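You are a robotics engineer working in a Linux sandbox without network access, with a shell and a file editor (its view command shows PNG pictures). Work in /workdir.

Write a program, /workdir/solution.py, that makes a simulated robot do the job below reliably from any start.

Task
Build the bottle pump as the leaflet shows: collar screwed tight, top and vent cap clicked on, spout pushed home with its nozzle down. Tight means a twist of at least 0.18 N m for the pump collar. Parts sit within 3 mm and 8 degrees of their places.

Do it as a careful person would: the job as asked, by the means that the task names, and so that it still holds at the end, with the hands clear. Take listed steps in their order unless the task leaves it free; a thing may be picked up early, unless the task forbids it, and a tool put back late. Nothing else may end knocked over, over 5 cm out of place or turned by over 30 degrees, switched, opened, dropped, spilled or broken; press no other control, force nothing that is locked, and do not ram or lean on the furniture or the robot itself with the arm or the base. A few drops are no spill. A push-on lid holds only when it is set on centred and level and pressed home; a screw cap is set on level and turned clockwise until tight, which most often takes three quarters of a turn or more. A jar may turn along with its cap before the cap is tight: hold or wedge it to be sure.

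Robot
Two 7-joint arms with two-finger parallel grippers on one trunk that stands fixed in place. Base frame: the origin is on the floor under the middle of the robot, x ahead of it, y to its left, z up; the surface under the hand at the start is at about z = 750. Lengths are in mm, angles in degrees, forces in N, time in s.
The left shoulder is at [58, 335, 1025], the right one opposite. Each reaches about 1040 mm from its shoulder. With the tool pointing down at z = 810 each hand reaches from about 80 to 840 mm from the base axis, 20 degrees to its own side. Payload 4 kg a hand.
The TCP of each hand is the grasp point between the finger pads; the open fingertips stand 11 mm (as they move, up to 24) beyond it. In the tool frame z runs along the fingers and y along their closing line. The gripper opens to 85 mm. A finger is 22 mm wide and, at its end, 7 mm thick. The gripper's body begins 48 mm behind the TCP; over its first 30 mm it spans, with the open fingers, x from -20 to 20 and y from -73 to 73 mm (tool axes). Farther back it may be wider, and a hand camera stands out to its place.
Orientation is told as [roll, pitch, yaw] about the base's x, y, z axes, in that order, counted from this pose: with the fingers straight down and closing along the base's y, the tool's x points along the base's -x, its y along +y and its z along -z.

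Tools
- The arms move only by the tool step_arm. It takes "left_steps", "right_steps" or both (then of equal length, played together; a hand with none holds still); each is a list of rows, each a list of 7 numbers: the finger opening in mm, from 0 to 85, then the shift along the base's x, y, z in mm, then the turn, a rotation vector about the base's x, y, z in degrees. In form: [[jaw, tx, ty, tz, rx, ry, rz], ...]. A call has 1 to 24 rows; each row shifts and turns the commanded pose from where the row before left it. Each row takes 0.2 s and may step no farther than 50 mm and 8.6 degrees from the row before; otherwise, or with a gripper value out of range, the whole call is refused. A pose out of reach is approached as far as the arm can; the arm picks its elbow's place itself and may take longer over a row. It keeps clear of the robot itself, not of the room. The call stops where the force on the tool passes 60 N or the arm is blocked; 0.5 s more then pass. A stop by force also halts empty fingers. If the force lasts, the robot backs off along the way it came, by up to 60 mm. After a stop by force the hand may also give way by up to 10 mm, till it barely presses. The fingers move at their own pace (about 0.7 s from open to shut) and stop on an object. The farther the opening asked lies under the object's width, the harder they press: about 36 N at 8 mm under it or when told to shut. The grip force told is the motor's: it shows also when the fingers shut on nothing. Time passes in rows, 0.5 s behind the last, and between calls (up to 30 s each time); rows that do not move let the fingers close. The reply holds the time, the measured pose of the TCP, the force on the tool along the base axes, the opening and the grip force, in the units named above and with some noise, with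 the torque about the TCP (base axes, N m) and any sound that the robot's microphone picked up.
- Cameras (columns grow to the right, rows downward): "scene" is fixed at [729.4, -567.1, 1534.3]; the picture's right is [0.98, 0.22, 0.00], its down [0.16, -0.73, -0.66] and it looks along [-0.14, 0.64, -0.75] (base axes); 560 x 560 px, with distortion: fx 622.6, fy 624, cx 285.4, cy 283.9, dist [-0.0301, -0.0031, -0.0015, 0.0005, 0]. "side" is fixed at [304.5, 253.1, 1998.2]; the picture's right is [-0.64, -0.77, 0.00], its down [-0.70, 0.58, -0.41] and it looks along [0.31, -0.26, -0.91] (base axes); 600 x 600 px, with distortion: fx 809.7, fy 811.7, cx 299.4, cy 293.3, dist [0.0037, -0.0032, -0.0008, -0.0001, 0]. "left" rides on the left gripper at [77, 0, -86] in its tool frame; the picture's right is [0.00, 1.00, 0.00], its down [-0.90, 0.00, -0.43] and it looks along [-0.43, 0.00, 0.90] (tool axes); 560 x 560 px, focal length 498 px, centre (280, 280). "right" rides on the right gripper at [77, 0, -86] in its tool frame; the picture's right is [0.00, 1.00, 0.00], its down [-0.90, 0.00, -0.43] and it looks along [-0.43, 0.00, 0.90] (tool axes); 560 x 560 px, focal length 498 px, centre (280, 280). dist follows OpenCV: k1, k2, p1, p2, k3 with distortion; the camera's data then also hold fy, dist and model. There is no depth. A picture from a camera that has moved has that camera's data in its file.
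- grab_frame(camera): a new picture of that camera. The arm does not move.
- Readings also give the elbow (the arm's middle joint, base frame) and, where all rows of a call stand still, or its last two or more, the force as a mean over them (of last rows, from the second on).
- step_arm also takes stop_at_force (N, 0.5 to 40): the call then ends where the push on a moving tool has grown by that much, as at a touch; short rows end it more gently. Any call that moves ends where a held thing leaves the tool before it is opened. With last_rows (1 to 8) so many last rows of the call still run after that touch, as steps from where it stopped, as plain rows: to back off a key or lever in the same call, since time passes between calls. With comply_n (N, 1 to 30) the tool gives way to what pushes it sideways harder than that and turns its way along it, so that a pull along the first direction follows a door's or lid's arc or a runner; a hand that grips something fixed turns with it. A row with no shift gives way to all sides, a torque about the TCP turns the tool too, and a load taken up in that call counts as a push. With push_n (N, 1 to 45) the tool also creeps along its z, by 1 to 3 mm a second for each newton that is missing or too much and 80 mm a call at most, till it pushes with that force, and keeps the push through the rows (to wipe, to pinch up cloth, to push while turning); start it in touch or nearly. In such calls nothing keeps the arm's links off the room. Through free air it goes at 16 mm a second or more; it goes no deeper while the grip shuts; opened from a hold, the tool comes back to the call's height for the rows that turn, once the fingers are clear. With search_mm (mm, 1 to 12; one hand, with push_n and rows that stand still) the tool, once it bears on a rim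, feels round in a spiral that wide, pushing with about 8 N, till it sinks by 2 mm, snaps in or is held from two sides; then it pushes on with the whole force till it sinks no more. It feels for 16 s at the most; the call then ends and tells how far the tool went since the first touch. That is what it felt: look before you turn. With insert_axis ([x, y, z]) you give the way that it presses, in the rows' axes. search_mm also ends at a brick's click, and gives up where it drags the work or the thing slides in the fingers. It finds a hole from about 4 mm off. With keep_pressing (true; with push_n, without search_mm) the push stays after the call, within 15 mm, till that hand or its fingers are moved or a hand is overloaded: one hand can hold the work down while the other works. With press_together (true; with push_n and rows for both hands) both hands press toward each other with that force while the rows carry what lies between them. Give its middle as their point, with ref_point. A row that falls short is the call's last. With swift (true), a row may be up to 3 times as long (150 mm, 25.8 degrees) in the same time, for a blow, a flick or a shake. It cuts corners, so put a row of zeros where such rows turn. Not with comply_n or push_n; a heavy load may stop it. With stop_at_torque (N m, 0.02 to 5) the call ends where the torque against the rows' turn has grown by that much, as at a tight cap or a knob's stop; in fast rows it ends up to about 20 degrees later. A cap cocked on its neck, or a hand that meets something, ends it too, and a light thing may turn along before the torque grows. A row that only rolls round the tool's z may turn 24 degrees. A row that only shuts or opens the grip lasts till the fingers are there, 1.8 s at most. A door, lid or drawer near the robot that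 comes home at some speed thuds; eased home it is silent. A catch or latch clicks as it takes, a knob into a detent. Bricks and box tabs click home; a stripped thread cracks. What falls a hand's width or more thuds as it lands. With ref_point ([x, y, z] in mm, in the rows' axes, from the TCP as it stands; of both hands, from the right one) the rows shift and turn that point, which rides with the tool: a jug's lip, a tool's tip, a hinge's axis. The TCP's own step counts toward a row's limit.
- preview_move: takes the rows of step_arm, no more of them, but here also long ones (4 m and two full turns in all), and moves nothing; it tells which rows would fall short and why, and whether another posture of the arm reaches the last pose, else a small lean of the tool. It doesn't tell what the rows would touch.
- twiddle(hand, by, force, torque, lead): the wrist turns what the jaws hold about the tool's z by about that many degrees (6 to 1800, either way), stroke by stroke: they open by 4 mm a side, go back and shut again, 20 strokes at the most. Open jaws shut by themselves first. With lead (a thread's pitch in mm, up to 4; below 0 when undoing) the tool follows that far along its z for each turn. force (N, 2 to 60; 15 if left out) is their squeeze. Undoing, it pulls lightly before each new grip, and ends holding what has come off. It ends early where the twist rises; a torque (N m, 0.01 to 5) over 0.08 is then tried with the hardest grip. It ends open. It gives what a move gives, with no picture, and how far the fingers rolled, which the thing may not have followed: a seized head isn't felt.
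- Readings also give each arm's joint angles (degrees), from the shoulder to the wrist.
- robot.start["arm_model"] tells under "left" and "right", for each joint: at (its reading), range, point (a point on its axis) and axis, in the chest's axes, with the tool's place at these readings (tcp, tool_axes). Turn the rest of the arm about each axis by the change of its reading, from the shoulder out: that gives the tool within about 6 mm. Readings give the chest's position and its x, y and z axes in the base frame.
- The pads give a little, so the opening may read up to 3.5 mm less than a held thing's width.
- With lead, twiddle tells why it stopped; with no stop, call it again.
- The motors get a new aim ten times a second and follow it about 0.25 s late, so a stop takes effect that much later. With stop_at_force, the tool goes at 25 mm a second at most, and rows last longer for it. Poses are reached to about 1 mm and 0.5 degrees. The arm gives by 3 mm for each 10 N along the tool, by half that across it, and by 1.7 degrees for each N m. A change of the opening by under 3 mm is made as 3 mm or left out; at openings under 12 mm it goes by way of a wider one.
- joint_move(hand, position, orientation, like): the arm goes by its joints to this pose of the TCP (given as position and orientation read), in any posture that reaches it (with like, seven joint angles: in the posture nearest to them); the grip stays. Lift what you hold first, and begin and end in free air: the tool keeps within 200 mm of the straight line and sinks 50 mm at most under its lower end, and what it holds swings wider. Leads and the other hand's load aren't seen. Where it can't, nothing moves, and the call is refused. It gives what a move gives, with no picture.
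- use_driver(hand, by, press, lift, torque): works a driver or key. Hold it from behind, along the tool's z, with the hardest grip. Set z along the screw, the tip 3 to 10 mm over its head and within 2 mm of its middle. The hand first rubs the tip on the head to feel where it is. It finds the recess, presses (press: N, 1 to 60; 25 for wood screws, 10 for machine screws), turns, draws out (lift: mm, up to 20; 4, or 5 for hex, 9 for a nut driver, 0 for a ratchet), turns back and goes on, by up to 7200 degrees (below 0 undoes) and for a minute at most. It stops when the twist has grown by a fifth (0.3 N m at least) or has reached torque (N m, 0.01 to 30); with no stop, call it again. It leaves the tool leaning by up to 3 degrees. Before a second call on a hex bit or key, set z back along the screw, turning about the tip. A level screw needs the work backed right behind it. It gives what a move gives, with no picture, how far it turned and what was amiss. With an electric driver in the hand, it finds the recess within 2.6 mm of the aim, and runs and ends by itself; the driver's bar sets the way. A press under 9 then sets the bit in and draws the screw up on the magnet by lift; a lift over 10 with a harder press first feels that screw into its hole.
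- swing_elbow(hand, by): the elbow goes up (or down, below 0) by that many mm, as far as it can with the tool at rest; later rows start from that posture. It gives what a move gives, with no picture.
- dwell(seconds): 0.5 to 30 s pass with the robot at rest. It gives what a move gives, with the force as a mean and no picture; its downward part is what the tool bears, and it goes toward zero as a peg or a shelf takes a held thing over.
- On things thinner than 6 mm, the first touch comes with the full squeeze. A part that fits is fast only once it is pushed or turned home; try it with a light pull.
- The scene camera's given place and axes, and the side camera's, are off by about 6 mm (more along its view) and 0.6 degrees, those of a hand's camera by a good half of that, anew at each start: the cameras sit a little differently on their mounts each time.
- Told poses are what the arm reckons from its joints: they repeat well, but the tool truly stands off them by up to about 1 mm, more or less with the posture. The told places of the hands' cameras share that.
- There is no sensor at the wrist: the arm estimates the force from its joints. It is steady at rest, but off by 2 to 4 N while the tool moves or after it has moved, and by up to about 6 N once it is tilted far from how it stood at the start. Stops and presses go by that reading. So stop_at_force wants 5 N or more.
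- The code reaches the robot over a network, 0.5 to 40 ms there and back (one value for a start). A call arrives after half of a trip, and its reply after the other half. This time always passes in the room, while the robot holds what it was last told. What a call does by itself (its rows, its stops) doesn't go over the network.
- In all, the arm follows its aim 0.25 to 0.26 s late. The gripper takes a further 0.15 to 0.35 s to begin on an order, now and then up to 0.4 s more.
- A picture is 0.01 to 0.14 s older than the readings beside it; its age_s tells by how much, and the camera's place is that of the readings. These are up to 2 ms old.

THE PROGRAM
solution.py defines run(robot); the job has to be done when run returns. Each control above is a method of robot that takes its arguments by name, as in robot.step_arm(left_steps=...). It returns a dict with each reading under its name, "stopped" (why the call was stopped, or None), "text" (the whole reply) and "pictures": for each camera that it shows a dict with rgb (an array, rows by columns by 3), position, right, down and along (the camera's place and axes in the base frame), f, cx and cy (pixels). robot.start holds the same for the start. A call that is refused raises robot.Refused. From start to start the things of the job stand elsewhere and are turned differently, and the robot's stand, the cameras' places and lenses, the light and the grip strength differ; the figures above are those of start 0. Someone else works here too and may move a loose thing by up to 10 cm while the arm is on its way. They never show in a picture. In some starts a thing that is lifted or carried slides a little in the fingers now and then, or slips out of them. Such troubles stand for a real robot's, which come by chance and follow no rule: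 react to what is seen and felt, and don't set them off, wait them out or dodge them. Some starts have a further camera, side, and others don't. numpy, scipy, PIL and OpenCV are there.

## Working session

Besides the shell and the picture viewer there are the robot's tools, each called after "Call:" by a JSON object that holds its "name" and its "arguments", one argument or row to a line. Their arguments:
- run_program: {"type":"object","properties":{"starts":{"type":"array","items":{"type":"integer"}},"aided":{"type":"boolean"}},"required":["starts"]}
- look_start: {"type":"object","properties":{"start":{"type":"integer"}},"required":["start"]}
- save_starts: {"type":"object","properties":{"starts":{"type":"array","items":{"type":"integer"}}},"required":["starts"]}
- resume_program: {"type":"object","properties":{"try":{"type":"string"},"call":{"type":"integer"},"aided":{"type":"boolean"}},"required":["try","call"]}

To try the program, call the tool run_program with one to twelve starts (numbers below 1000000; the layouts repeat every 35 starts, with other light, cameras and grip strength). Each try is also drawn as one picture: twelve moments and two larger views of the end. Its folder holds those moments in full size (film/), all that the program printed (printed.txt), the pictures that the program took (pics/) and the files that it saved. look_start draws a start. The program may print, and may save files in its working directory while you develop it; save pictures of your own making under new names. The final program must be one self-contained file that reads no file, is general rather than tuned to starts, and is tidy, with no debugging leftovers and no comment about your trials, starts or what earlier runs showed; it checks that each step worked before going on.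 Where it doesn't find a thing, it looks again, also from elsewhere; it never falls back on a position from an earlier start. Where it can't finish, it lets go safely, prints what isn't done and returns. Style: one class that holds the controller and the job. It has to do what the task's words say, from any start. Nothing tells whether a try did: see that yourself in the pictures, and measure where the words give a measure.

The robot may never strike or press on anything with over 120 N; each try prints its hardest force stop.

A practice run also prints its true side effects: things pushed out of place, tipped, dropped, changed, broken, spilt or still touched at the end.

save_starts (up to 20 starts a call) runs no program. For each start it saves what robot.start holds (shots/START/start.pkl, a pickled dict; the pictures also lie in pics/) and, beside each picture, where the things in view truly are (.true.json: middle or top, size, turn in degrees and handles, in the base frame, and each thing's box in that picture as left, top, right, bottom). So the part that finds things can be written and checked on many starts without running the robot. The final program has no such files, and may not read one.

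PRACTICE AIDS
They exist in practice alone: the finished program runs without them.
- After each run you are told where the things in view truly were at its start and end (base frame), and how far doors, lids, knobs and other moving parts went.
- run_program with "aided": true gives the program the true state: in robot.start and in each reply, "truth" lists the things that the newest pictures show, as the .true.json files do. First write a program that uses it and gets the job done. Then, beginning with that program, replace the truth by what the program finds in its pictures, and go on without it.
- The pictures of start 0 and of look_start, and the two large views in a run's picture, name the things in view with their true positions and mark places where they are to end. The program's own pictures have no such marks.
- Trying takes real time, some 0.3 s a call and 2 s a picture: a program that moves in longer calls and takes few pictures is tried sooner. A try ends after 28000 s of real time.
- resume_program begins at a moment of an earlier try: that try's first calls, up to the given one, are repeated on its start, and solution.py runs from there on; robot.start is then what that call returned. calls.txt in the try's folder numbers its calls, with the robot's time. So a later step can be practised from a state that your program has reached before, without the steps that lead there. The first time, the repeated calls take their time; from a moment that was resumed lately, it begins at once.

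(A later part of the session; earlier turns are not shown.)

```bash
cd /workdir && ls && wc -l src/*.py && cat src/a_geom.py src/b_shapes.py
```

```text
H.pkl
M1.pkl
__pycache__
all.txt
b.sh
bench.py
bench2.py
dev.py
devrun.py
ds.py
dv.py
e1.py
e10.py
e11.py
e12.py
e13.py
e14.py
e15.py
e2.py
e20.py
e21.py
e22.py
e23.py
e3.py
e4.py
e5.py
e6.py
e7.py
e8.py
e9.py
ed.py
ev1.py
evg.py
ex.py
lg
mkplaces.py
pics
py
runs
shots
solution.py
src
src_bak3
start0
t.py
t1.py
t2.py
t3.py
util.py
v
vv.py
xlib.py
   81 src/a_geom.py
  161 src/b_shapes.py
  179 src/c_vision.py
  306 src/d_find.py
  705 src/e_ctrl.py
    2 src/z_run.py
 1434 total
"""Builds the bottle pump with two arms, guided by the cameras on the hands."""
from functools import lru_cache, partial
from itertools import product
from types import SimpleNamespace as Record

import cv2
import numpy as np
from scipy.optimize import least_squares
from scipy.spatial.transform import Rotation

X, Y, Z = np.eye(3)
DOWN = np.diag([-1.0, 1.0, -1.0])
TABLE = 750.2
WORKSPACE = ((200, -550), (1000, 650))


# ------------------------------------------------------------------ geometry

def unit(v):
    return v / (np.linalg.norm(v, axis=-1, keepdims=True) + 1e-12)


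def turn(vector):
    """Rotation matrix of a rotation vector in degrees."""
    return cv2.Rodrigues(np.radians(np.asarray(vector, float)))[0]


def turn_of(R):
    return Rotation.from_matrix(R).as_rotvec(degrees=True)


def angle(a, b):
    return np.degrees(np.arccos(np.clip(unit(a) @ unit(b), -1, 1)))


def swing(a, b):
    """The least rotation that takes direction a to direction b."""
    return turn(unit(np.cross(a, b)) * angle(a, b))


def bearing(v):
    return np.degrees(np.arctan2(v[1], v[0]))


def wrap(degrees):
    return (degrees + 180) % 360 - 180


def pose(t=(0, 0, 0), R=np.eye(3)):
    T = np.eye(4)
    T[:3, :3], T[:3, 3] = R, t
    return T


def inverse(T):
    return pose(-T[:3, :3].T @ T[:3, 3], T[:3, :3].T)


def apply(T, points):
    return np.asarray(points, float) @ T[:3, :3].T + T[:3, 3]


def shifted(T, by):
    return pose(T[:3, 3] + by, T[:3, :3])


def upright(T):
    """The pose stood straight on the table."""
    return pose(np.r_[T[:2, 3], TABLE], turn(Z * bearing(T[:3, 0])))


def tool_axes(yaw, lean=0.0, roll=0.0):
    """Fingers down and the camera toward -x, then rolled, leaned about the closing line and yawed."""
    return turn(Z * yaw) @ turn(Y * lean) @ turn(X * roll) @ DOWN


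def fingertip(opening):
    """How far the fingertips stand beyond the TCP; the fingers swing on 57 mm links."""
    return np.sqrt(57.15 ** 2 - (opening / 2 - 5) ** 2) - 32.6


# -------------------------------------------------------------------- shapes
# A shape is a list of solids (turned profiles and boxes), each with its own frame and colour.

CELL = 0.2


def turned(profile, colour, frame=pose(), ends=True):
    """Solid of revolution about z; the closed (r, z) profile runs counter-clockwise."""
    p = np.array(profile, float)
    low = np.array([0, p[:, 1].min() - 1])
    size = ((p.max(0) + 1 - low) / CELL).astype(int) + 2
    grid = np.zeros(size[::-1], np.uint8)
    cv2.fillPoly(grid, [np.round((p - low) / CELL * 16).astype(np.int32)], 1, shift=4)
    grid = cv2.erode(grid, np.ones((3, 3), np.uint8)).astype(bool)
    return Record(profile=p, low=low, grid=grid, colour=colour, frame=frame, ends=ends, wire=None)


def rod(radius, z0, z1, colour, frame=pose(), ends=True):
    return turned([(0, z0), (radius, z0), (radius, z1), (0, z1)], colour, frame, ends)


def box(low, high, colour, frame=pose()):
    return Record(profile=None, low=np.minimum(low, high), high=np.maximum(low, high), colour=colour, frame=frame, wire=None)


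def coil():
    """The spring: a tube to the fingers, seven turns of wire to the eye."""
    solid = turned([(12.5, 0), (14.2, 0), (14.2, 40), (12.5, 40)], "wire")
    t = np.linspace(0, 7, 421)
    solid.wire = np.c_[13.3 * np.cos(2 * np.pi * t), 13.3 * np.sin(2 * np.pi * t),
                       np.interp(t, [0, 1, 6, 7], [0.6, 2.1, 37.9, 39.4])]
    solid.grid[:] = False
    return solid


def contains(solid, points):
    q = apply(inverse(solid.frame), points)
    if solid.profile is None:
        return np.all((q > solid.low + CELL) & (q < solid.high - CELL), axis=-1)
    rows, cols = solid.grid.shape
    i = np.clip((q[..., 2] - solid.low[1]) / CELL + 0.5, 0, rows - 1).astype(int)
    j = np.minimum(np.hypot(q[..., 0], q[..., 1]) / CELL + 0.5, cols - 1).astype(int)
    return solid.grid[i, j]


def solid_edges(solid, eye, gap):
    """Points and tangents on the outlines and sharp creases that a solid shows to the eye."""
    points, tangents = [np.zeros((0, 3))], [np.zeros((0, 3))]

    def line(a, b):
        n = int(np.linalg.norm(b - a) / gap)
        points.append(a + np.outer((np.arange(n) + 0.5) / max(n, 1), b - a))
        tangents.append(np.tile(unit(b - a), (n, 1)))

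    eye = apply(inverse(solid.frame), eye)
    if solid.wire is not None:
        every = slice(None, None, int(gap) + 1)
        middle, run = solid.wire[every], unit(np.gradient(solid.wire, axis=0))[every]
        points += [middle + s * unit(np.cross(run, eye - middle)) for s in (-0.8, 0.8)]
        tangents += [run, run]
    elif solid.profile is None:
        for k in range(3):
            for first in (solid.low, solid.high):
                for second in (solid.low, solid.high):
                    a = np.roll([solid.low[k], first[(k + 1) % 3], second[(k + 2) % 3]], k).astype(float)
                    line(a, a + np.eye(3)[k] * (solid.high - solid.low)[k])
    else:
        p = solid.profile
        run = unit(np.roll(p, -1, 0) - p)
        normal = np.c_[run[:, 1], -run[:, 0]]
        rho, phi = np.hypot(eye[0], eye[1]) + 1e-9, np.arctan2(eye[1], eye[0])
        for k, (r, z) in enumerate(p):
            if r == 0:
                continue
            if solid.ends:
                th = np.linspace(0, 2 * np.pi, int(2 * np.pi * r / gap) + 6, endpoint=False)
                before, after = (n[0] * (rho * np.cos(th - phi) - r) + n[1] * (eye[2] - z) > 0
                                 for n in (normal[k - 1], normal[k]))
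                th = th[(before != after) | (before & after & (run[k - 1] @ run[k] < 0.72))]
                points.append(np.c_[r * np.cos(th), r * np.sin(th), np.full(len(th), z)])
                tangents.append(np.c_[-np.sin(th), np.cos(th), np.zeros(len(th))])
            if normal[k, 0] > 0.1:
                c = (r - normal[k, 1] * (eye[2] - z) / normal[k, 0]) / rho
                if abs(c) < 1:
                    for th in (phi + np.arccos(c), phi - np.arccos(c)):
                        line(*(np.array([a * np.cos(th), a * np.sin(th), b]) for a, b in (p[k], p[(k + 1) % len(p)])))
    return apply(solid.frame, np.vstack(points)), np.vstack(tangents) @ solid.frame[:3, :3].T


def solid_points(solid, gap):
    """Points all over the surface of a solid."""
    if solid.profile is None:
        spans = [np.linspace(a, b, int((b - a) / gap) + 2) for a, b in zip(solid.low, solid.high)]
        return apply(solid.frame, np.stack(np.meshgrid(*spans), -1).reshape(-1, 3))
    rings = []
    for a, b in zip(solid.profile, np.roll(solid.profile, -1, 0)):
        for r, z in np.linspace(a, b, int(np.linalg.norm(b - a) / gap) + 1, endpoint=False):
            th = np.linspace(0, 2 * np.pi, int(2 * np.pi * r / gap) + 1, endpoint=False)
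            rings.append(np.c_[r * np.cos(th), r * np.sin(th), np.full(len(th), z)])
    return apply(solid.frame, np.vstack(rings))


def painted_points(shape, gap=2.0):
    """Surface points of a shape, and their colours."""
    clouds = [solid_points(solid, gap) for solid in shape]
    return np.vstack(clouds), np.repeat([solid.colour for solid in shape], [len(c) for c in clouds])


@lru_cache(None)
def surface(name, gap=2.0):
    return painted_points(SHAPES[name], gap)


@lru_cache(None)
def finger_shape(opening):
    """The two pads first, then boxes round the fingers and knuckles behind them."""
    a, tip = opening / 2, fingertip(opening)
    return [box((-w, s * (a + y0), tip - z0), (w, s * (a + y1), tip - z1), "dark")
            for w, y0, y1, z0, z1 in ((11, 0, 7.5, 37.5, 0), (8, 7, 15, 40, 5), (14, 2, 24, 48, 35), (20, 2, 45, 75, 42))
            for s in (-1, 1)]


def spout_shape():
    """The plug's end is the origin; the tube runs along x and the nozzle points along -z."""
    along_x = pose(R=turn(Y * 90))
    bend = [np.array([91 + 11.5 * np.sin(a), 0, 11.5 * (np.cos(a) - 1)]) for a in np.radians([0, 30, 60, 90])]
    return ([rod(5.9, 0, 91, "white", along_x), rod(9, 25, 31, "blue", along_x),
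             turned([(0, -34), (5.5, -34), (7.5, -29), (7.5, -19.5), (0, -19.5)], "blue", pose((102.5, 0, 0))),
             rod(5.9, -20, -11.5, "white", pose((102.5, 0, 0)), False)]
            + [rod(5.9, -1, np.linalg.norm(b - a) + 1, "white", pose(a, swing(Z, b - a)), False)
               for a, b in zip(bend, bend[1:])])


OUTLET = pose((50.1, 0, 58))
TRAY_FLOOR = 4.8
PEG = np.array([-44.0, 0.0, 58.0])
SHAPES = {
    "body": [turned([(0, 40), (25, 40), (25, 92), (22.4, 92), (21.4, 91), (21.4, 78), (11, 78), (11, 88), (8.4, 88),
                     (7.4, 87), (7.4, 66), (0, 66)], "white"),
             turned([(0, 0), (35.9, 0), (33, 30), (25, 40), (0, 40)], "blue"),
             turned([(6.4, -27), (9.4, -27), (9.4, 0), (8.2, 0), (6.4, -1.8)], "white", OUTLET @ pose(R=turn(Y * 90))),
             box((-52.4, -8.6, 46.6), (-22, 8.6, 57.6), "white"),
             rod(4, 0, 7, "white", pose(PEG))],
    "vent cap": [turned([(0, 9), (4.2, 9), (4.2, 0), (8, 0), (8, 15.5), (6.5, 18), (0, 18)], "orange")],
    "valve": [turned([(0, 0), (5, 0), (7, 2), (7, 11.3), (4.9, 11.3), (4.9, 20.5), (7, 20.5), (7, 31), (6, 32), (0, 32)], "green")],
    "spring": [coil()],
    "spring cap": [turned([(0, 0), (9.8, 0), (11.3, 1.5), (11.3, 6), (15, 6), (15, 14.2), (13.5, 16), (0, 16)], "dark")],
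    "bellows": [turned([(0, 48), (17, 48), (17, 0), (21, 0), (21, 6), (24.5, 6), (24.5, 9), (20.5, 9), (21, 48.5),
                        (20, 50.5), (8, 50.5), (8, 56.5), (6.8, 57.7), (0, 57.7)], "white")],
    "collar": [turned([(25.5, 0), (29, 0), (29, 16.6), (27.6, 18), (22.3, 18), (22.3, 15), (25.5, 15)], "blue")],
    "top": [turned([(0, 0), (26, 0), (26, 16), (24.8, 19.5), (22.3, 23), (12, 23.8), (0, 24)], "blue")],
    "spout": spout_shape(),
    "tray": [box((-260, -120, 0), (260, 120, TRAY_FLOOR), "grey")]
            + [box((-246, s * 117, 0), (246, s * 120, 9.7), "grey") for s in (-1, 1)]
            + [box((s * 257, -106, 0), (s * 260, 106, 9.7), "grey") for s in (-1, 1)]
            + [box((x - 3.5, 59.5, 0), (x + 3.5, 83, 45.7), "grey") for x in (-207, -140)]
            + [turned([(7.3, 0), (11.5, 0), (11.5, 17), (7.3, 17)], "grey", pose((-205, -75, 0)))],
    "leaflet": [box((-210, 0, 0), (210, 1, 328), "white", pose(R=turn(X * -36)))],
}
```

```bash
cd /workdir && cat src/c_vision.py
```

```text
# -------------------------------------------------------------------- vision

def make_view(picture, mount, tool, opening):
    """A hand camera's picture with its pose (corrected by mount), edge maps and the fingers in front of it."""
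    told = pose(picture["position"], np.array([picture["right"], picture["down"], picture["along"]]).T)
    image = cv2.GaussianBlur(picture["rgb"].astype(np.float32), (0, 0), 0.7)
    image *= 100 / max(np.median(image), 10)
    return Record(image=image, camera=told @ mount, f=picture["f"], centre=np.array([picture["cx"], picture["cy"]]) - 0.5,
                  tool=tool, blockers=[(finger_shape(round(opening, 1)), tool)], maps={})


def project(view, points):
    q = (points - view.camera[:3, 3]) @ view.camera[:3, :3]
    return view.centre + view.f * q[..., :2] / np.maximum(q[..., 2:], 1)


def in_frame(view, uv, margin=3):
    return np.all((uv > margin) & (uv < np.array(view.image.shape[1::-1]) - 1 - margin), axis=-1)


def sample(image, uv):
    flat = uv.reshape(-1, 2).astype(np.float32)
    n = len(flat)
    flat = np.vstack([flat, np.zeros((-n % 1024 + 1024, 2), np.float32)]).reshape(-1, 1024, 2)
    out = cv2.remap(image, flat, None, cv2.INTER_LINEAR, borderMode=cv2.BORDER_REPLICATE)
    return out.reshape(-1, *image.shape[2:])[:n].reshape(*uv.shape[:-1], *image.shape[2:])


def hidden(points, eye, blockers):
    """Which points have one of the (shape, pose) blockers between them and the eye."""
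    steps = np.r_[np.arange(0.6, 6, 0.6), np.arange(6, 100, 1.5)]
    rays = points[:, None] + unit(eye - points)[:, None] * steps[:, None]
    result = np.zeros(len(points), bool)
    for shape, T in blockers:
        local = apply(inverse(T), rays)
        for solid in shape:
            result |= contains(solid, local).any(1)
    return result


def visible_edges(view, shape, T, pixels=5.0, blockers=()):
    """Edge points of a shape at pose T that the view sees, in the shape's frame, and their picture normals."""
    eye = view.camera[:3, 3]
    gap = pixels * np.linalg.norm(eye - T[:3, 3]) / view.f
    found = [solid_edges(solid, apply(inverse(T), eye), gap) for solid in shape]
    points, tangents = (np.vstack(part) for part in zip(*found))
    world = apply(T, points)
    uv = project(view, world)
    along = project(view, apply(T, points + 0.1 * tangents)) - uv
    keep = in_frame(view, uv)
    keep[keep] = ~hidden(world[keep], eye, [(shape, T)] + view.blockers + list(blockers))
    return points[keep], unit(along[keep])[:, ::-1] * [1, -1]


def edge_map(view, blur):
    """Colour structure tensor of the picture, relative to the local brightness."""
    if blur not in view.maps:
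        level = np.log(cv2.GaussianBlur(view.image, (0, 0), 0.8) + 12)
        gx, gy = (cv2.Sobel(level, cv2.CV_32F, *d, scale=1 / 8) for d in ((1, 0), (0, 1)))
        tensor = np.dstack([(gx * gx).sum(2), (gx * gy).sum(2), (gy * gy).sum(2)])
        size = np.sqrt(tensor[..., 0] + tensor[..., 2])
        floor = max(3 * np.median(size), 0.02)
        tensor /= (size ** 2 + floor ** 2)[..., None]
        view.maps[blur] = cv2.GaussianBlur(np.dstack([tensor[..., 0] - tensor[..., 2], 2 * tensor[..., 1]]), (0, 0), blur)
    return view.maps[blur]


def edge_agreement(view, uv, normals, blur):
    """From -1 to 1: how clearly the picture has edges at these places, lying across these normals."""
    m = sample(edge_map(view, blur), uv)
    return (m[..., 0] * (normals[:, 0] ** 2 - normals[:, 1] ** 2) + m[..., 1] * 2 * normals[:, 0] * normals[:, 1]) * in_frame(view, uv)


def moved(T, p, axes, centre):
    """T shifted by p[:3] along the axes and turned by p[3:] about them, round the centre."""
    R = turn(axes @ p[3:])
    return pose(centre - R @ centre + axes @ p[:3], R) @ T


def hunt(views, shape, T, leeway, axes, centre, blockers):
    """A random search, from blurred to sharp, for the pose near T at which the edges agree best."""
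    random, scale = np.random.default_rng(0), views[-1].f / np.linalg.norm(centre - views[-1].camera[:3, 3])
    mean, scatter, found = np.zeros(6), np.diag(leeway), T
    for blur in (1.8, 1.4, 1.1, 0.8, 0.6, 0.5):
        tries = mean + random.normal(size=(400, 6)) @ scatter
        turns = Rotation.from_rotvec(tries[:, 3:] @ axes.T, degrees=True).as_matrix().transpose(0, 2, 1)
        score, count = 0, 1e-9
        for view in views:
            points, normals = visible_edges(view, shape, found, 8, blockers)
            points = (apply(T, points) - centre) @ turns + (centre + tries[:, :3] @ axes.T)[:, None]
            score += edge_agreement(view, project(view, points), normals, max(round(blur * scale), 1.2)).sum(1)
            count += len(normals)
        best = tries[np.argsort(0.002 * ((tries / (leeway + 1e-6)) ** 2).sum(1) - score / count)[:30]]
        mean = best.mean(0)
        scatter, found = np.linalg.qr((best - mean) / 4.5)[1], moved(T, mean, axes, centre)
    return found


def nearest_edges(view, uv, normals, reach):
    """For each place: the offset along its normal to the likeliest edge, and how strong that is (0 to 1)."""
    offsets = np.arange(-reach - 1, reach + 1.01, 0.5)
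    lines = uv[:, None] + normals[:, None] * offsets[:, None]
    side = normals[:, None, ::-1] * [1, -1]
    profile = sum(sample(view.image, lines + k * side) for k in (-1.5, 0, 1.5)) / 3
    slope = np.linalg.norm(profile[:, 2:] - profile[:, :-2], axis=2) / (profile.mean((1, 2))[:, None] + 15)
    a, b, c = slope[:, :-2], slope[:, 1:-1], slope[:, 2:]
    strength = b ** 2 / (b ** 2 + 0.05 ** 2) * (b >= a) * (b > c)
    k = np.argmax(strength * np.sqrt(b) * np.exp(-0.5 * (offsets[2:-2] / (0.7 * reach)) ** 2), axis=1)
    a, b, c, strength = (v[np.arange(len(uv)), k] for v in (a, b, c, strength))
    return offsets[2:-2][k] + 0.25 * np.clip((a - c) / np.minimum(a - 2 * b + c, -1e-9), -1, 1), strength


def adjust(groups, spread, reaches=(5, 4, 3, 2, 2)):
    """Robust least squares of model edges against picture edges.

    Each group is (view, shape, place, blockers); place(p) gives the shape's pose for parameters p, which
    have the prior spreads given. Returns p and the share of the model's edges that the pictures bear out.
    """
    spread = np.maximum(np.asarray(spread, float), 1e-6)
    p, support = np.zeros(len(spread)), 0.0
    for reach in reaches:
        rows, gaps, strengths = [], [], []
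        for view, shape, place, blockers in groups:
            points, normals = visible_edges(view, shape, place(p), blockers=blockers)
            uv = project(view, apply(place(p), points))
            gap, strength = nearest_edges(view, uv, normals, reach)
            rows.append(np.stack([((project(view, apply(place(p + 0.01 * e), points)) - uv) * normals).sum(1) / 0.01
                                  for e in np.eye(len(p))], 1))
            gaps.append(gap)
            strengths.append(strength)
        J, gap, strength = np.vstack(rows), np.concatenate(gaps), np.concatenate(strengths)
        if len(gap) < 12:
            return p, 0.0
        step = np.zeros(len(p))
        for scale in (reach, reach / 2, reach / 3, reach / 3):
            weight = 0.5 * strength / (1 + ((gap - J @ step) / scale) ** 2) ** 2
            step = np.linalg.solve(J.T * weight @ J + np.diag(spread ** -2), J.T * weight @ gap - p / spread ** 2)
        p = p + step
        support = np.mean(strength * np.exp(-0.5 * (gap - J @ step) ** 2))
    return p, support


def fit(views, shape, T, leeway, axes=np.eye(3), pivot=(0, 0, 0), blockers=()):
    """The pose near T that suits the pictures best, and their support for it.

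    leeway: the likely shifts along the axes (mm) and turns about them (degrees); pivot: in the shape's frame.
    """
    leeway = np.array(leeway, float)
    T = hunt(views, shape, T, leeway, axes, apply(T, pivot), blockers)
    place = partial(moved, T, axes=axes, centre=apply(T, pivot))
    p, support = adjust([(view, shape, place, blockers) for view in views], np.minimum(leeway, 5))
    return place(p), support


def fit_mount(views, shape, T):
    """The correction of the camera's mount, the shape's pose and the support, from views of it standing near T."""
    told, mark = [view.camera for view in views], Z * 70
    seen = [project(view, apply(fit([view], shape, T, [7, 7, 4, 0, 0, 3])[0], mark)) for view in views]

    def misfit(p):
        gaps = [project(view, apply(T, mark) + np.r_[p[3:], 0] - view.camera[:3, :3] @ p[:3]) - uv for view, uv in zip(views, seen)]
        return np.r_[np.concatenate(gaps) / 2, p / 5]

    p = least_squares(misfit, np.zeros(5), loss="soft_l1").x
    mount, T = pose(p[:3]), shifted(T, np.r_[p[3:], 0])
    for reach in (7, 5, 4, 3, 2, 2):
        def place(p, view, k):
            shown = pose(T[:3, 3] + p[6:9] + p[10 + 3 * k:13 + 3 * k], turn(Z * p[9]) @ T[:3, :3])
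            return view.camera @ inverse(pose(p[:3], turn(p[3:6]))) @ inverse(view.camera) @ shown

        for view, camera in zip(views, told):
            view.camera = camera @ mount
        groups = [(view, shape, partial(place, view=view, k=k), ()) for k, view in enumerate(views)]
        p, support = adjust(groups, [3] * 3 + [0.15] * 3 + [3, 3, 0, 3] + [0.15] * 3 * len(views), (reach,))
        mount = mount @ pose(p[:3], turn(p[3:6]))
        T = pose(T[:3, 3] + p[6:9], turn(Z * p[9]) @ T[:3, :3])
    return mount, T, support
```

```bash
cd /workdir && cat src/d_find.py
```

```text
# ------------------------------------------------------------ finding things

TINTS = {"grey": (-0.05, 0.01), "wood": (0.05, -0.28), "orange": (0.53, -0.67), "green": (-0.68, -0.44), "blue": (-0.41, 0.49)}


def colour_map(view, colour):
    """From 0 to 1: how well each pixel suits a colour. "open" marks what the fingers leave in sight."""
    if colour not in view.maps:
        level = np.log(view.image + 8)
        tint = level[..., ::2] - level[..., 1:2]
        few, plain = tint[::8, ::8].reshape(-1, 1, 2), np.array([TINTS["grey"], TINTS["wood"]])
        cast = np.zeros(2)
        for _ in range(3):
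            nearest = np.argmin(((few - cast - plain) ** 2).sum(2), 1)
            cast = np.median(few[:, 0] - plain[nearest], axis=0)
        odds = {name: np.exp(-((tint - np.float32(cast + t)) ** 2).sum(2) / 0.04) + 1e-20 for name, t in TINTS.items()}
        total = sum(odds.values())
        maps = {name: odd / total for name, odd in odds.items()}
        light = level[..., 2] - np.median(level[..., 2])
        maps["white"] = maps["grey"] * np.clip(light / 0.45, 0, 1)
        maps["dark"] = maps["grey"] * np.clip(-light / 0.55, 0, 1)
        size = int(1.6 * view.f / max(view.camera[2, 3] - TABLE - 40, 60)) * 2 + 3
        disc = cv2.getStructuringElement(cv2.MORPH_ELLIPSE, (size, size))
        thin = cv2.morphologyEx(level[..., 2], cv2.MORPH_CLOSE, disc) - cv2.morphologyEx(level[..., 2], cv2.MORPH_OPEN, disc)
        maps["wire"] = (maps["grey"] + maps["wood"]) * np.clip((thin - np.median(thin)) / 0.25, 0, 1)
        maps["open"] = np.ones(light.shape, np.float32)
        for solid in view.blockers[0][0]:
            corners = project(view, apply(view.tool, solid_points(solid, 999)))
            cv2.fillConvexPoly(maps["open"], cv2.convexHull(corners.astype(np.int32)), 0)
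        maps["open"] = cv2.erode(maps["open"], np.ones((25, 25)))
        view.maps.update(maps)
    return view.maps[colour]


def colour_layer(views, grid, colour, height):
    """A colour map merged from several views on a level grid."""
    total, count = 0, 0
    for view in views:
        K = np.array([[view.f, 0, view.centre[0]], [0, view.f, view.centre[1]], [0, 0, 1]])
        H = K @ inverse(view.camera)[:3] @ [[grid.cell, 0, grid.low[0]], [0, grid.cell, grid.low[1]], [0, 0, height], [0, 0, 1]]
        values, seen = (cv2.warpPerspective(colour_map(view, key), H, grid.size, flags=cv2.INTER_LINEAR | cv2.WARP_INVERSE_MAP)
                        for key in (colour, "open"))
        seen *= H[2, 0] * np.arange(grid.size[0]) + H[2, 1] * np.arange(grid.size[1])[:, None] + H[2, 2] > 0
        total, count = total + values * seen, count + seen
    return total / np.maximum(count, 0.5)


def make_grid(low, high, cell):
    return Record(low=np.array(low, float), cell=cell, size=tuple(int(n) for n in (np.array(high) - low) / cell + 1))


def cells_of(grid, points):
    """Row and column indices of the points, held within the grid."""
    cells = np.clip(np.round((points[:, :2] - grid.low) / grid.cell).astype(int), 0, np.array(grid.size) - 1)
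    return cells[:, 1], cells[:, 0]


def colour_kernels(points, colours, cell):
    """Seen from above: each colour, its mean height, and a kernel that weighs its patches against their surroundings."""
    reach = (int(np.abs(points[:, :2]).max() / cell) + 6) * cell
    grid = make_grid((-reach, -reach), (reach + 0.1, reach + 0.1), cell)
    order = np.argsort(points[:, 2])
    uppermost = np.full(grid.size, -1)
    uppermost[cells_of(grid, points[order])] = order
    for colour in np.unique(colours):
        patch = (uppermost >= 0) & (colours[uppermost] == colour)
        if patch.sum() > 3:
            distance = cv2.distanceTransform(np.uint8(~patch), cv2.DIST_L2, 3)
            halo = (distance > 1.5) & (distance < 4.5)
            yield colour, points[uppermost[patch], 2].mean(), np.float32(patch / patch.sum() - halo / halo.sum())


def colour_matches(views, grid, cloud, attitudes, taken, peaks, floor=TABLE + 2):
    """(score, pose) pairs, best first, for coloured points resting on the floor in one of the attitudes.

    Nothing is looked for where there are taken points.
    """
    blocked = np.zeros(grid.size[::-1], np.uint8)
    blocked[cells_of(grid, taken)] = 1
    free = cv2.dilate(blocked, np.ones((3, 3))) == 0
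    layer = lru_cache(None)(lambda colour, height: colour_layer(views, grid, colour, height))
    found = []
    for R in attitudes:
        points = cloud[0] @ R.T
        foot = np.r_[points[:, :2].mean(0), points[:, 2].min() - floor]
        score = free * np.mean([cv2.filter2D(layer(colour, 5 * round(height / 5)), -1, kernel, borderType=cv2.BORDER_CONSTANT)
                                for colour, height, kernel in colour_kernels(points - foot, cloud[1], grid.cell)], axis=0)
        for _ in range(peaks):
            _, best, _, at = cv2.minMaxLoc(score)
            found.append((best, pose(np.r_[grid.low + grid.cell * np.array(at), 0] - foot, R)))
            cv2.circle(score, at, int(12 / grid.cell), -1, -1)
    return sorted(found, key=lambda pair: -pair[0])


def cloud_of(places, gap=2.0):
    """Surface points of the things at their places."""
    return np.vstack([np.zeros((0, 3))] + [apply(T, surface(name, gap)[0]) for name, T in places.items()])


def middle(name):
    points = surface(name)[0]
    return (points.min(0) + points.max(0)) / 2


def stands(T):
    return angle(T[:3, 2], Z) < 35


def flipped(name, T):
    """The part in the same place with its ends swapped."""
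    return T @ pose(2 * middle(name)[2] * Z, turn(X * 180))


def refine(views, name, T, extras=()):
    """The pose near T of a loose part, and its support; extras are solids fitted to the part."""
    tilt = 8 if abs(T[2, 2]) < 0.5 else 3
    turns = (20, 4, 6) if name == "spout" else (tilt, tilt, 2 * tilt * (name == "body"))
    return fit(views, SHAPES[name] + list(extras), T, (4, 4, 4, *turns), T[:3, :3], middle(name))


def find_furniture(views):
    """The places of the tray and of the leaflet, as far as the views show them."""
    grid, places = make_grid(*WORKSPACE, 5), {}
    headings = [turn(Z * yaw) for yaw in range(-180, 0, 2)]
    score, T = colour_matches(views, grid, surface("tray", 4.5), headings, cloud_of({}), 1, TABLE)[0]
    if score > 0.4:
        T, _ = fit(views, SHAPES["tray"][1:5], T, [3, 3, 0, 0, 0, 1])
        ends = [(fit(views, SHAPES["tray"][5:], T @ end, [2, 2, 2, 0, 0, 0])[1], T @ end) for end in (pose(), pose(R=turn(Z * 180)))]
        places["tray"] = max(ends, key=lambda pair: pair[0])[1]
    strips = np.array(list(product(range(-208, 209, 4), range(-18, 19, 4), [0])), float)
    colours = np.where(strips[:, 1] > 0, "grey", "wood")
    near_tray = np.vstack([cloud_of(places, 4.5) + (x, y, 0) for x, y in product((-20, 20), repeat=2)])
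    score, T = colour_matches(views, grid, (strips, colours), headings[25:66], near_tray, 1, TABLE)[0]
    if score > 0.25:
        places["leaflet"] = fit(views, SHAPES["leaflet"], T, [3, 3, 0, 0, 0, 1])[0]
    return places


def attitudes(name, lying=False):
    """The ways in which a part may rest: as it is laid out, or else on its side."""
    round_about = [turn(Z * yaw) for yaw in range(0, 360, 10)]
    if name == "spout":
        return [R @ turn(X * roll) for R in round_about for roll in (0, 60, 95, 120, -60, -95, -120)]
    if name == "body":
        return [R @ turn(Y * 97) @ turn(Z * spin) for R in round_about for spin in (90, -90)] if lying else round_about
    return [R @ turn(Y * 90) for R in round_about[:18]] if lying else [np.eye(3)]


def find_part(views, grid, name, ways, others, floor=TABLE + 2, extras=(), either_end=False):
    """The likeliest (merit, pose) of a part that rests on the grid in one of these ways, away from the others."""
    taken = cloud_of({key: T for key, T in others.items() if key not in ("tray", name)})
    matches = colour_matches(views, grid, painted_points(SHAPES[name] + list(extras)), ways, taken, 4, floor)
    results = []
    for score, T in matches[:4]:
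        if score > 0.5 * matches[0][0] or not results:
            for guess in [T, flipped(name, T)][:1 + either_end]:
                found, support = refine(views, name, guess, extras)
                results.append((np.sqrt(max(score, 0)) * support ** 2, found))
    return max(results, key=lambda pair: pair[0])


def find_stray(views, grid, name, others, extras=()):
    """The likeliest (merit, pose) of a part that may have fallen any way up."""
    return max((find_part(views, grid, name, attitudes(name, lying), others, extras=extras, either_end=name not in ("body", "spout"))
                for lying in [False, True][:1 + (name != "spout")]), key=lambda pair: pair[0])


def grid_around(name, T):
    points = apply(T, surface(name)[0])
    return make_grid(points.min(0)[:2] - 25, points.max(0)[:2] + 25, 2)


def find_again(views, name, T, others):
    """(merit, pose) of a part that is expected to rest as at T."""
    return find_part(views, grid_around(name, T), name, [T[:3, :3]], others, apply(T, surface(name)[0])[:, 2].min())


# ------------------------------------------------------------------ planning

WRIST, REACH = 310, 726
HAND_BOXES = [box(low, high, "dark") for low, high in (((-20, -45, -80), (20, 45, -48)), ((-45, -45, -310), (45, 45, -80)),
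                                                       ((58, -22, -108), (96, 22, -68)), ((0, -45, -190), (96, 45, -140)),
                                                       ((-70, -35, -140), (0, 35, -110)))]


def part(width, tips, band, seat=(0, 0, 0), press=6, slack=3.5):
    """width: between the pads; tips: of the fingers, and band: the middle of what they can hold, above its foot;
    seat: of its foot on the body, met within slack when it is pressed down."""
    return Record(width=width, tips=tips, band=band, seat=np.array(seat, float), press=press, slack=slack)


PARTS = {
    "body": part(50, 72, 82),
    "top": part(52, 4, 8, (0, 0, 133.4), press=20, slack=1),
    "collar": part(58, 4, 8, (0, 0, 90), slack=1.5),
    "bellows": part(42, 24, 32, (0, 0, 84), press=11),
    "valve": part(14, 18, 25, (0, 0, 78)),
    "vent cap": part(16, 3, 9, PEG, press=16, slack=1),
    "spout": part(12, 0, 0),
    "spring cap": part(30, 4, 10, (0, 0, 112)),
    "spring": part(28.4, 19, 24, (0, 0, 78), slack=5),
}
SCREWED, PITCH = 81, 3
PLUG = 25


@lru_cache(None)
def hand_points(opening):
    return np.vstack([solid_points(solid, 15) for solid in finger_shape(opening) + HAND_BOXES])


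def clearance(tool, opening, points):
    """The least gap between the hand and the points or the table."""
    q = apply(inverse(tool), points)
    gaps = [np.linalg.norm(np.maximum(np.maximum(b.low - q, q - b.high), 0), axis=1).min(initial=99)
            for b in finger_shape(opening) + HAND_BOXES]
    return min(*gaps, apply(tool, hand_points(opening))[:, 2].min() - TABLE)


def grip_pose(tips, R, width):
    """The tool's pose with the middle of the fingertips at a point."""
    return pose(tips - R[:, 2] * fingertip(width), R)


def camera_pose(target, R, distance):
    """The tool's pose with its camera facing a point."""
    return pose(target - R @ (np.array([77, 0, -86]) + distance * np.array([-0.43, 0, 0.903])), R)


def standing_grasps(name, T):
    """(cost, tool pose) of grasps from above, along the part's axis or leaning from it."""
    spec, axis = PARTS[name], T[:3, 2]
    for lean in (0, 8, -8, 16, -16, 24, -24, 32, 40):
        for extra in (0, 4):
            height = spec.tips + 11 * abs(np.sin(np.radians(lean))) + extra
            for yaw in range(0, 360, 15):
                R = swing(Z, axis) @ tool_axes(yaw, lean)
                yield abs(lean) / 8 + (lean < 0) / 2 + extra / 2, grip_pose(T[:3, 3] + axis * height, R, spec.width)


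def resting_poses(name, held, spots, pitches, yaws):
    """(pitch, tool pose) pairs that stand a held part on the spots, pitched about the closing line and yawed."""
    axis = held[:3, 2]
    across = unit(Y - axis * axis[1])
    spin = np.array([np.cross(across, axis), across, axis]) @ held[:3, :3]
    for pitch, yaw in product(pitches, yaws):
        R = turn(Z * yaw) @ turn(Y * pitch) @ spin
        foot = np.r_[(R @ middle(name))[:2], (surface(name, 4.0)[0] @ R[2]).min()]
        for spot in spots:
            yield pitch, pose(np.r_[spot, TABLE] - foot, R) @ inverse(held)


def fallen_grasps(name, T):
    """Grasps of a part on its side or its head; the cheap ones can set it down a quarter turn nearer to upright."""
    spec, lying = PARTS[name], abs(T[2, 2]) < 0.7
    for yaw, lean in product(bearing(T[:3, 2]) + np.arange(0, 360, 180 if lying else 30), (-40, -33, -26, -13, 0, 13, 26, 50, 57, 64)):
        R = tool_axes(yaw, lean)
        for depth, aside in product((3, 6, 10), (0, -4, 4, -7, 7)):
            G = grip_pose(apply(T, Z * spec.band) + R[:, 2] * depth + R[:, 0] * aside, R, spec.width)
            lowest = max(apply(after, hand_points(spec.width + 11))[:, 2].min()
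                         for _, after in resting_poses(name, inverse(G) @ T, [(0, 0)], [0] if lying else [90, -90], [0]))
            yield (15 if lowest < TABLE + 3 else 0) + abs(aside) / 4 + (10 - depth) / 3, G


def spout_grasps(T):
    """Grasps across the tube; those near its middle, with the camera over the nozzle end, can put it in directly."""
    along = T[:3, 0]
    level = swing(unit(along * [1, 1, 0]), along)
    for flip, lean, roll in product((0, 180), (0, -10, 10, -20, 20, -30, 30), (0, 8, -8, 16, -16, 28, -28)):
        R = level @ tool_axes(bearing(along) + 180 + flip, lean, roll)
        for x, depth in product((58, 50, 68, 77, 43, 11), (11, 7, 4, 1)):
            regrasp = flip > 0 or lean > 0 or x < 50
            cost = 7 * regrasp + abs(lean) / 8 + abs(roll) / 10 + min(abs(x - 58) / 10, 2) + (11 - depth) / 3
            yield cost, grip_pose(apply(T, (x, 0, 0)) + R[:, 2] * depth, R, PARTS["spout"].width)


def between(start, goal, pace=40.0, long_way=False):
    """Poses along the straight line; the tool swings to its new direction while it twists about it."""
    A, B = start[:3, :3], goal[:3, :3]
    tilt = turn_of(swing(A[:, 2], B[:, 2]))
    twist = turn_of((turn(tilt) @ A).T @ B)[2]
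    twist -= long_way * 360 * np.sign(twist)
    shift = goal[:3, 3] - start[:3, 3]
    n = int(max(np.linalg.norm(shift) / pace, (np.linalg.norm(tilt) + abs(twist)) / min(8.0, pace))) + 1
    return [pose(start[:3, 3] + shift * k, turn(tilt * k) @ A @ turn(Z * twist * k)) for k in np.linspace(0, 1, n + 1)]


def steps_through(poses, pace=40.0):
    """(shift, turn) steps that lead through the poses."""
    fine = poses[:1] + [T for a, b in zip(poses, poses[1:]) if not np.allclose(a, b) for T in between(a, b, pace)[1:]]
    return [(b[:3, 3] - a[:3, 3], turn_of(b[:3, :3] @ a[:3, :3].T)) for a, b in zip(fine, fine[1:])]


def lifted(poses, carried, obstacles, low):
    """The poses raised till the carried points pass over the obstacles; if low, they also sink where there is room."""
    grid = make_grid(*WORKSPACE, 6)
    heights = np.full(grid.size[::-1], TABLE, np.float32)
    np.maximum.at(heights, cells_of(grid, obstacles), obstacles[:, 2])
    heights = cv2.dilate(heights, np.ones((7, 7))) + (12 if low else 18)
    needs = np.array([(heights[cells_of(grid, c)] - c[:, 2]).max() for c in (apply(T, carried) for T in poses)])
    ends = [0, -1] if low else slice(None)
    needs[ends] = np.maximum(needs[ends], 0)
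    apart = np.abs(np.subtract.outer(np.arange(len(poses)), np.arange(len(poses))))
    return [shifted(T, Z * lift) for T, lift in zip(poses, (needs - apart * (25 if low else 12)).max(1))]
```

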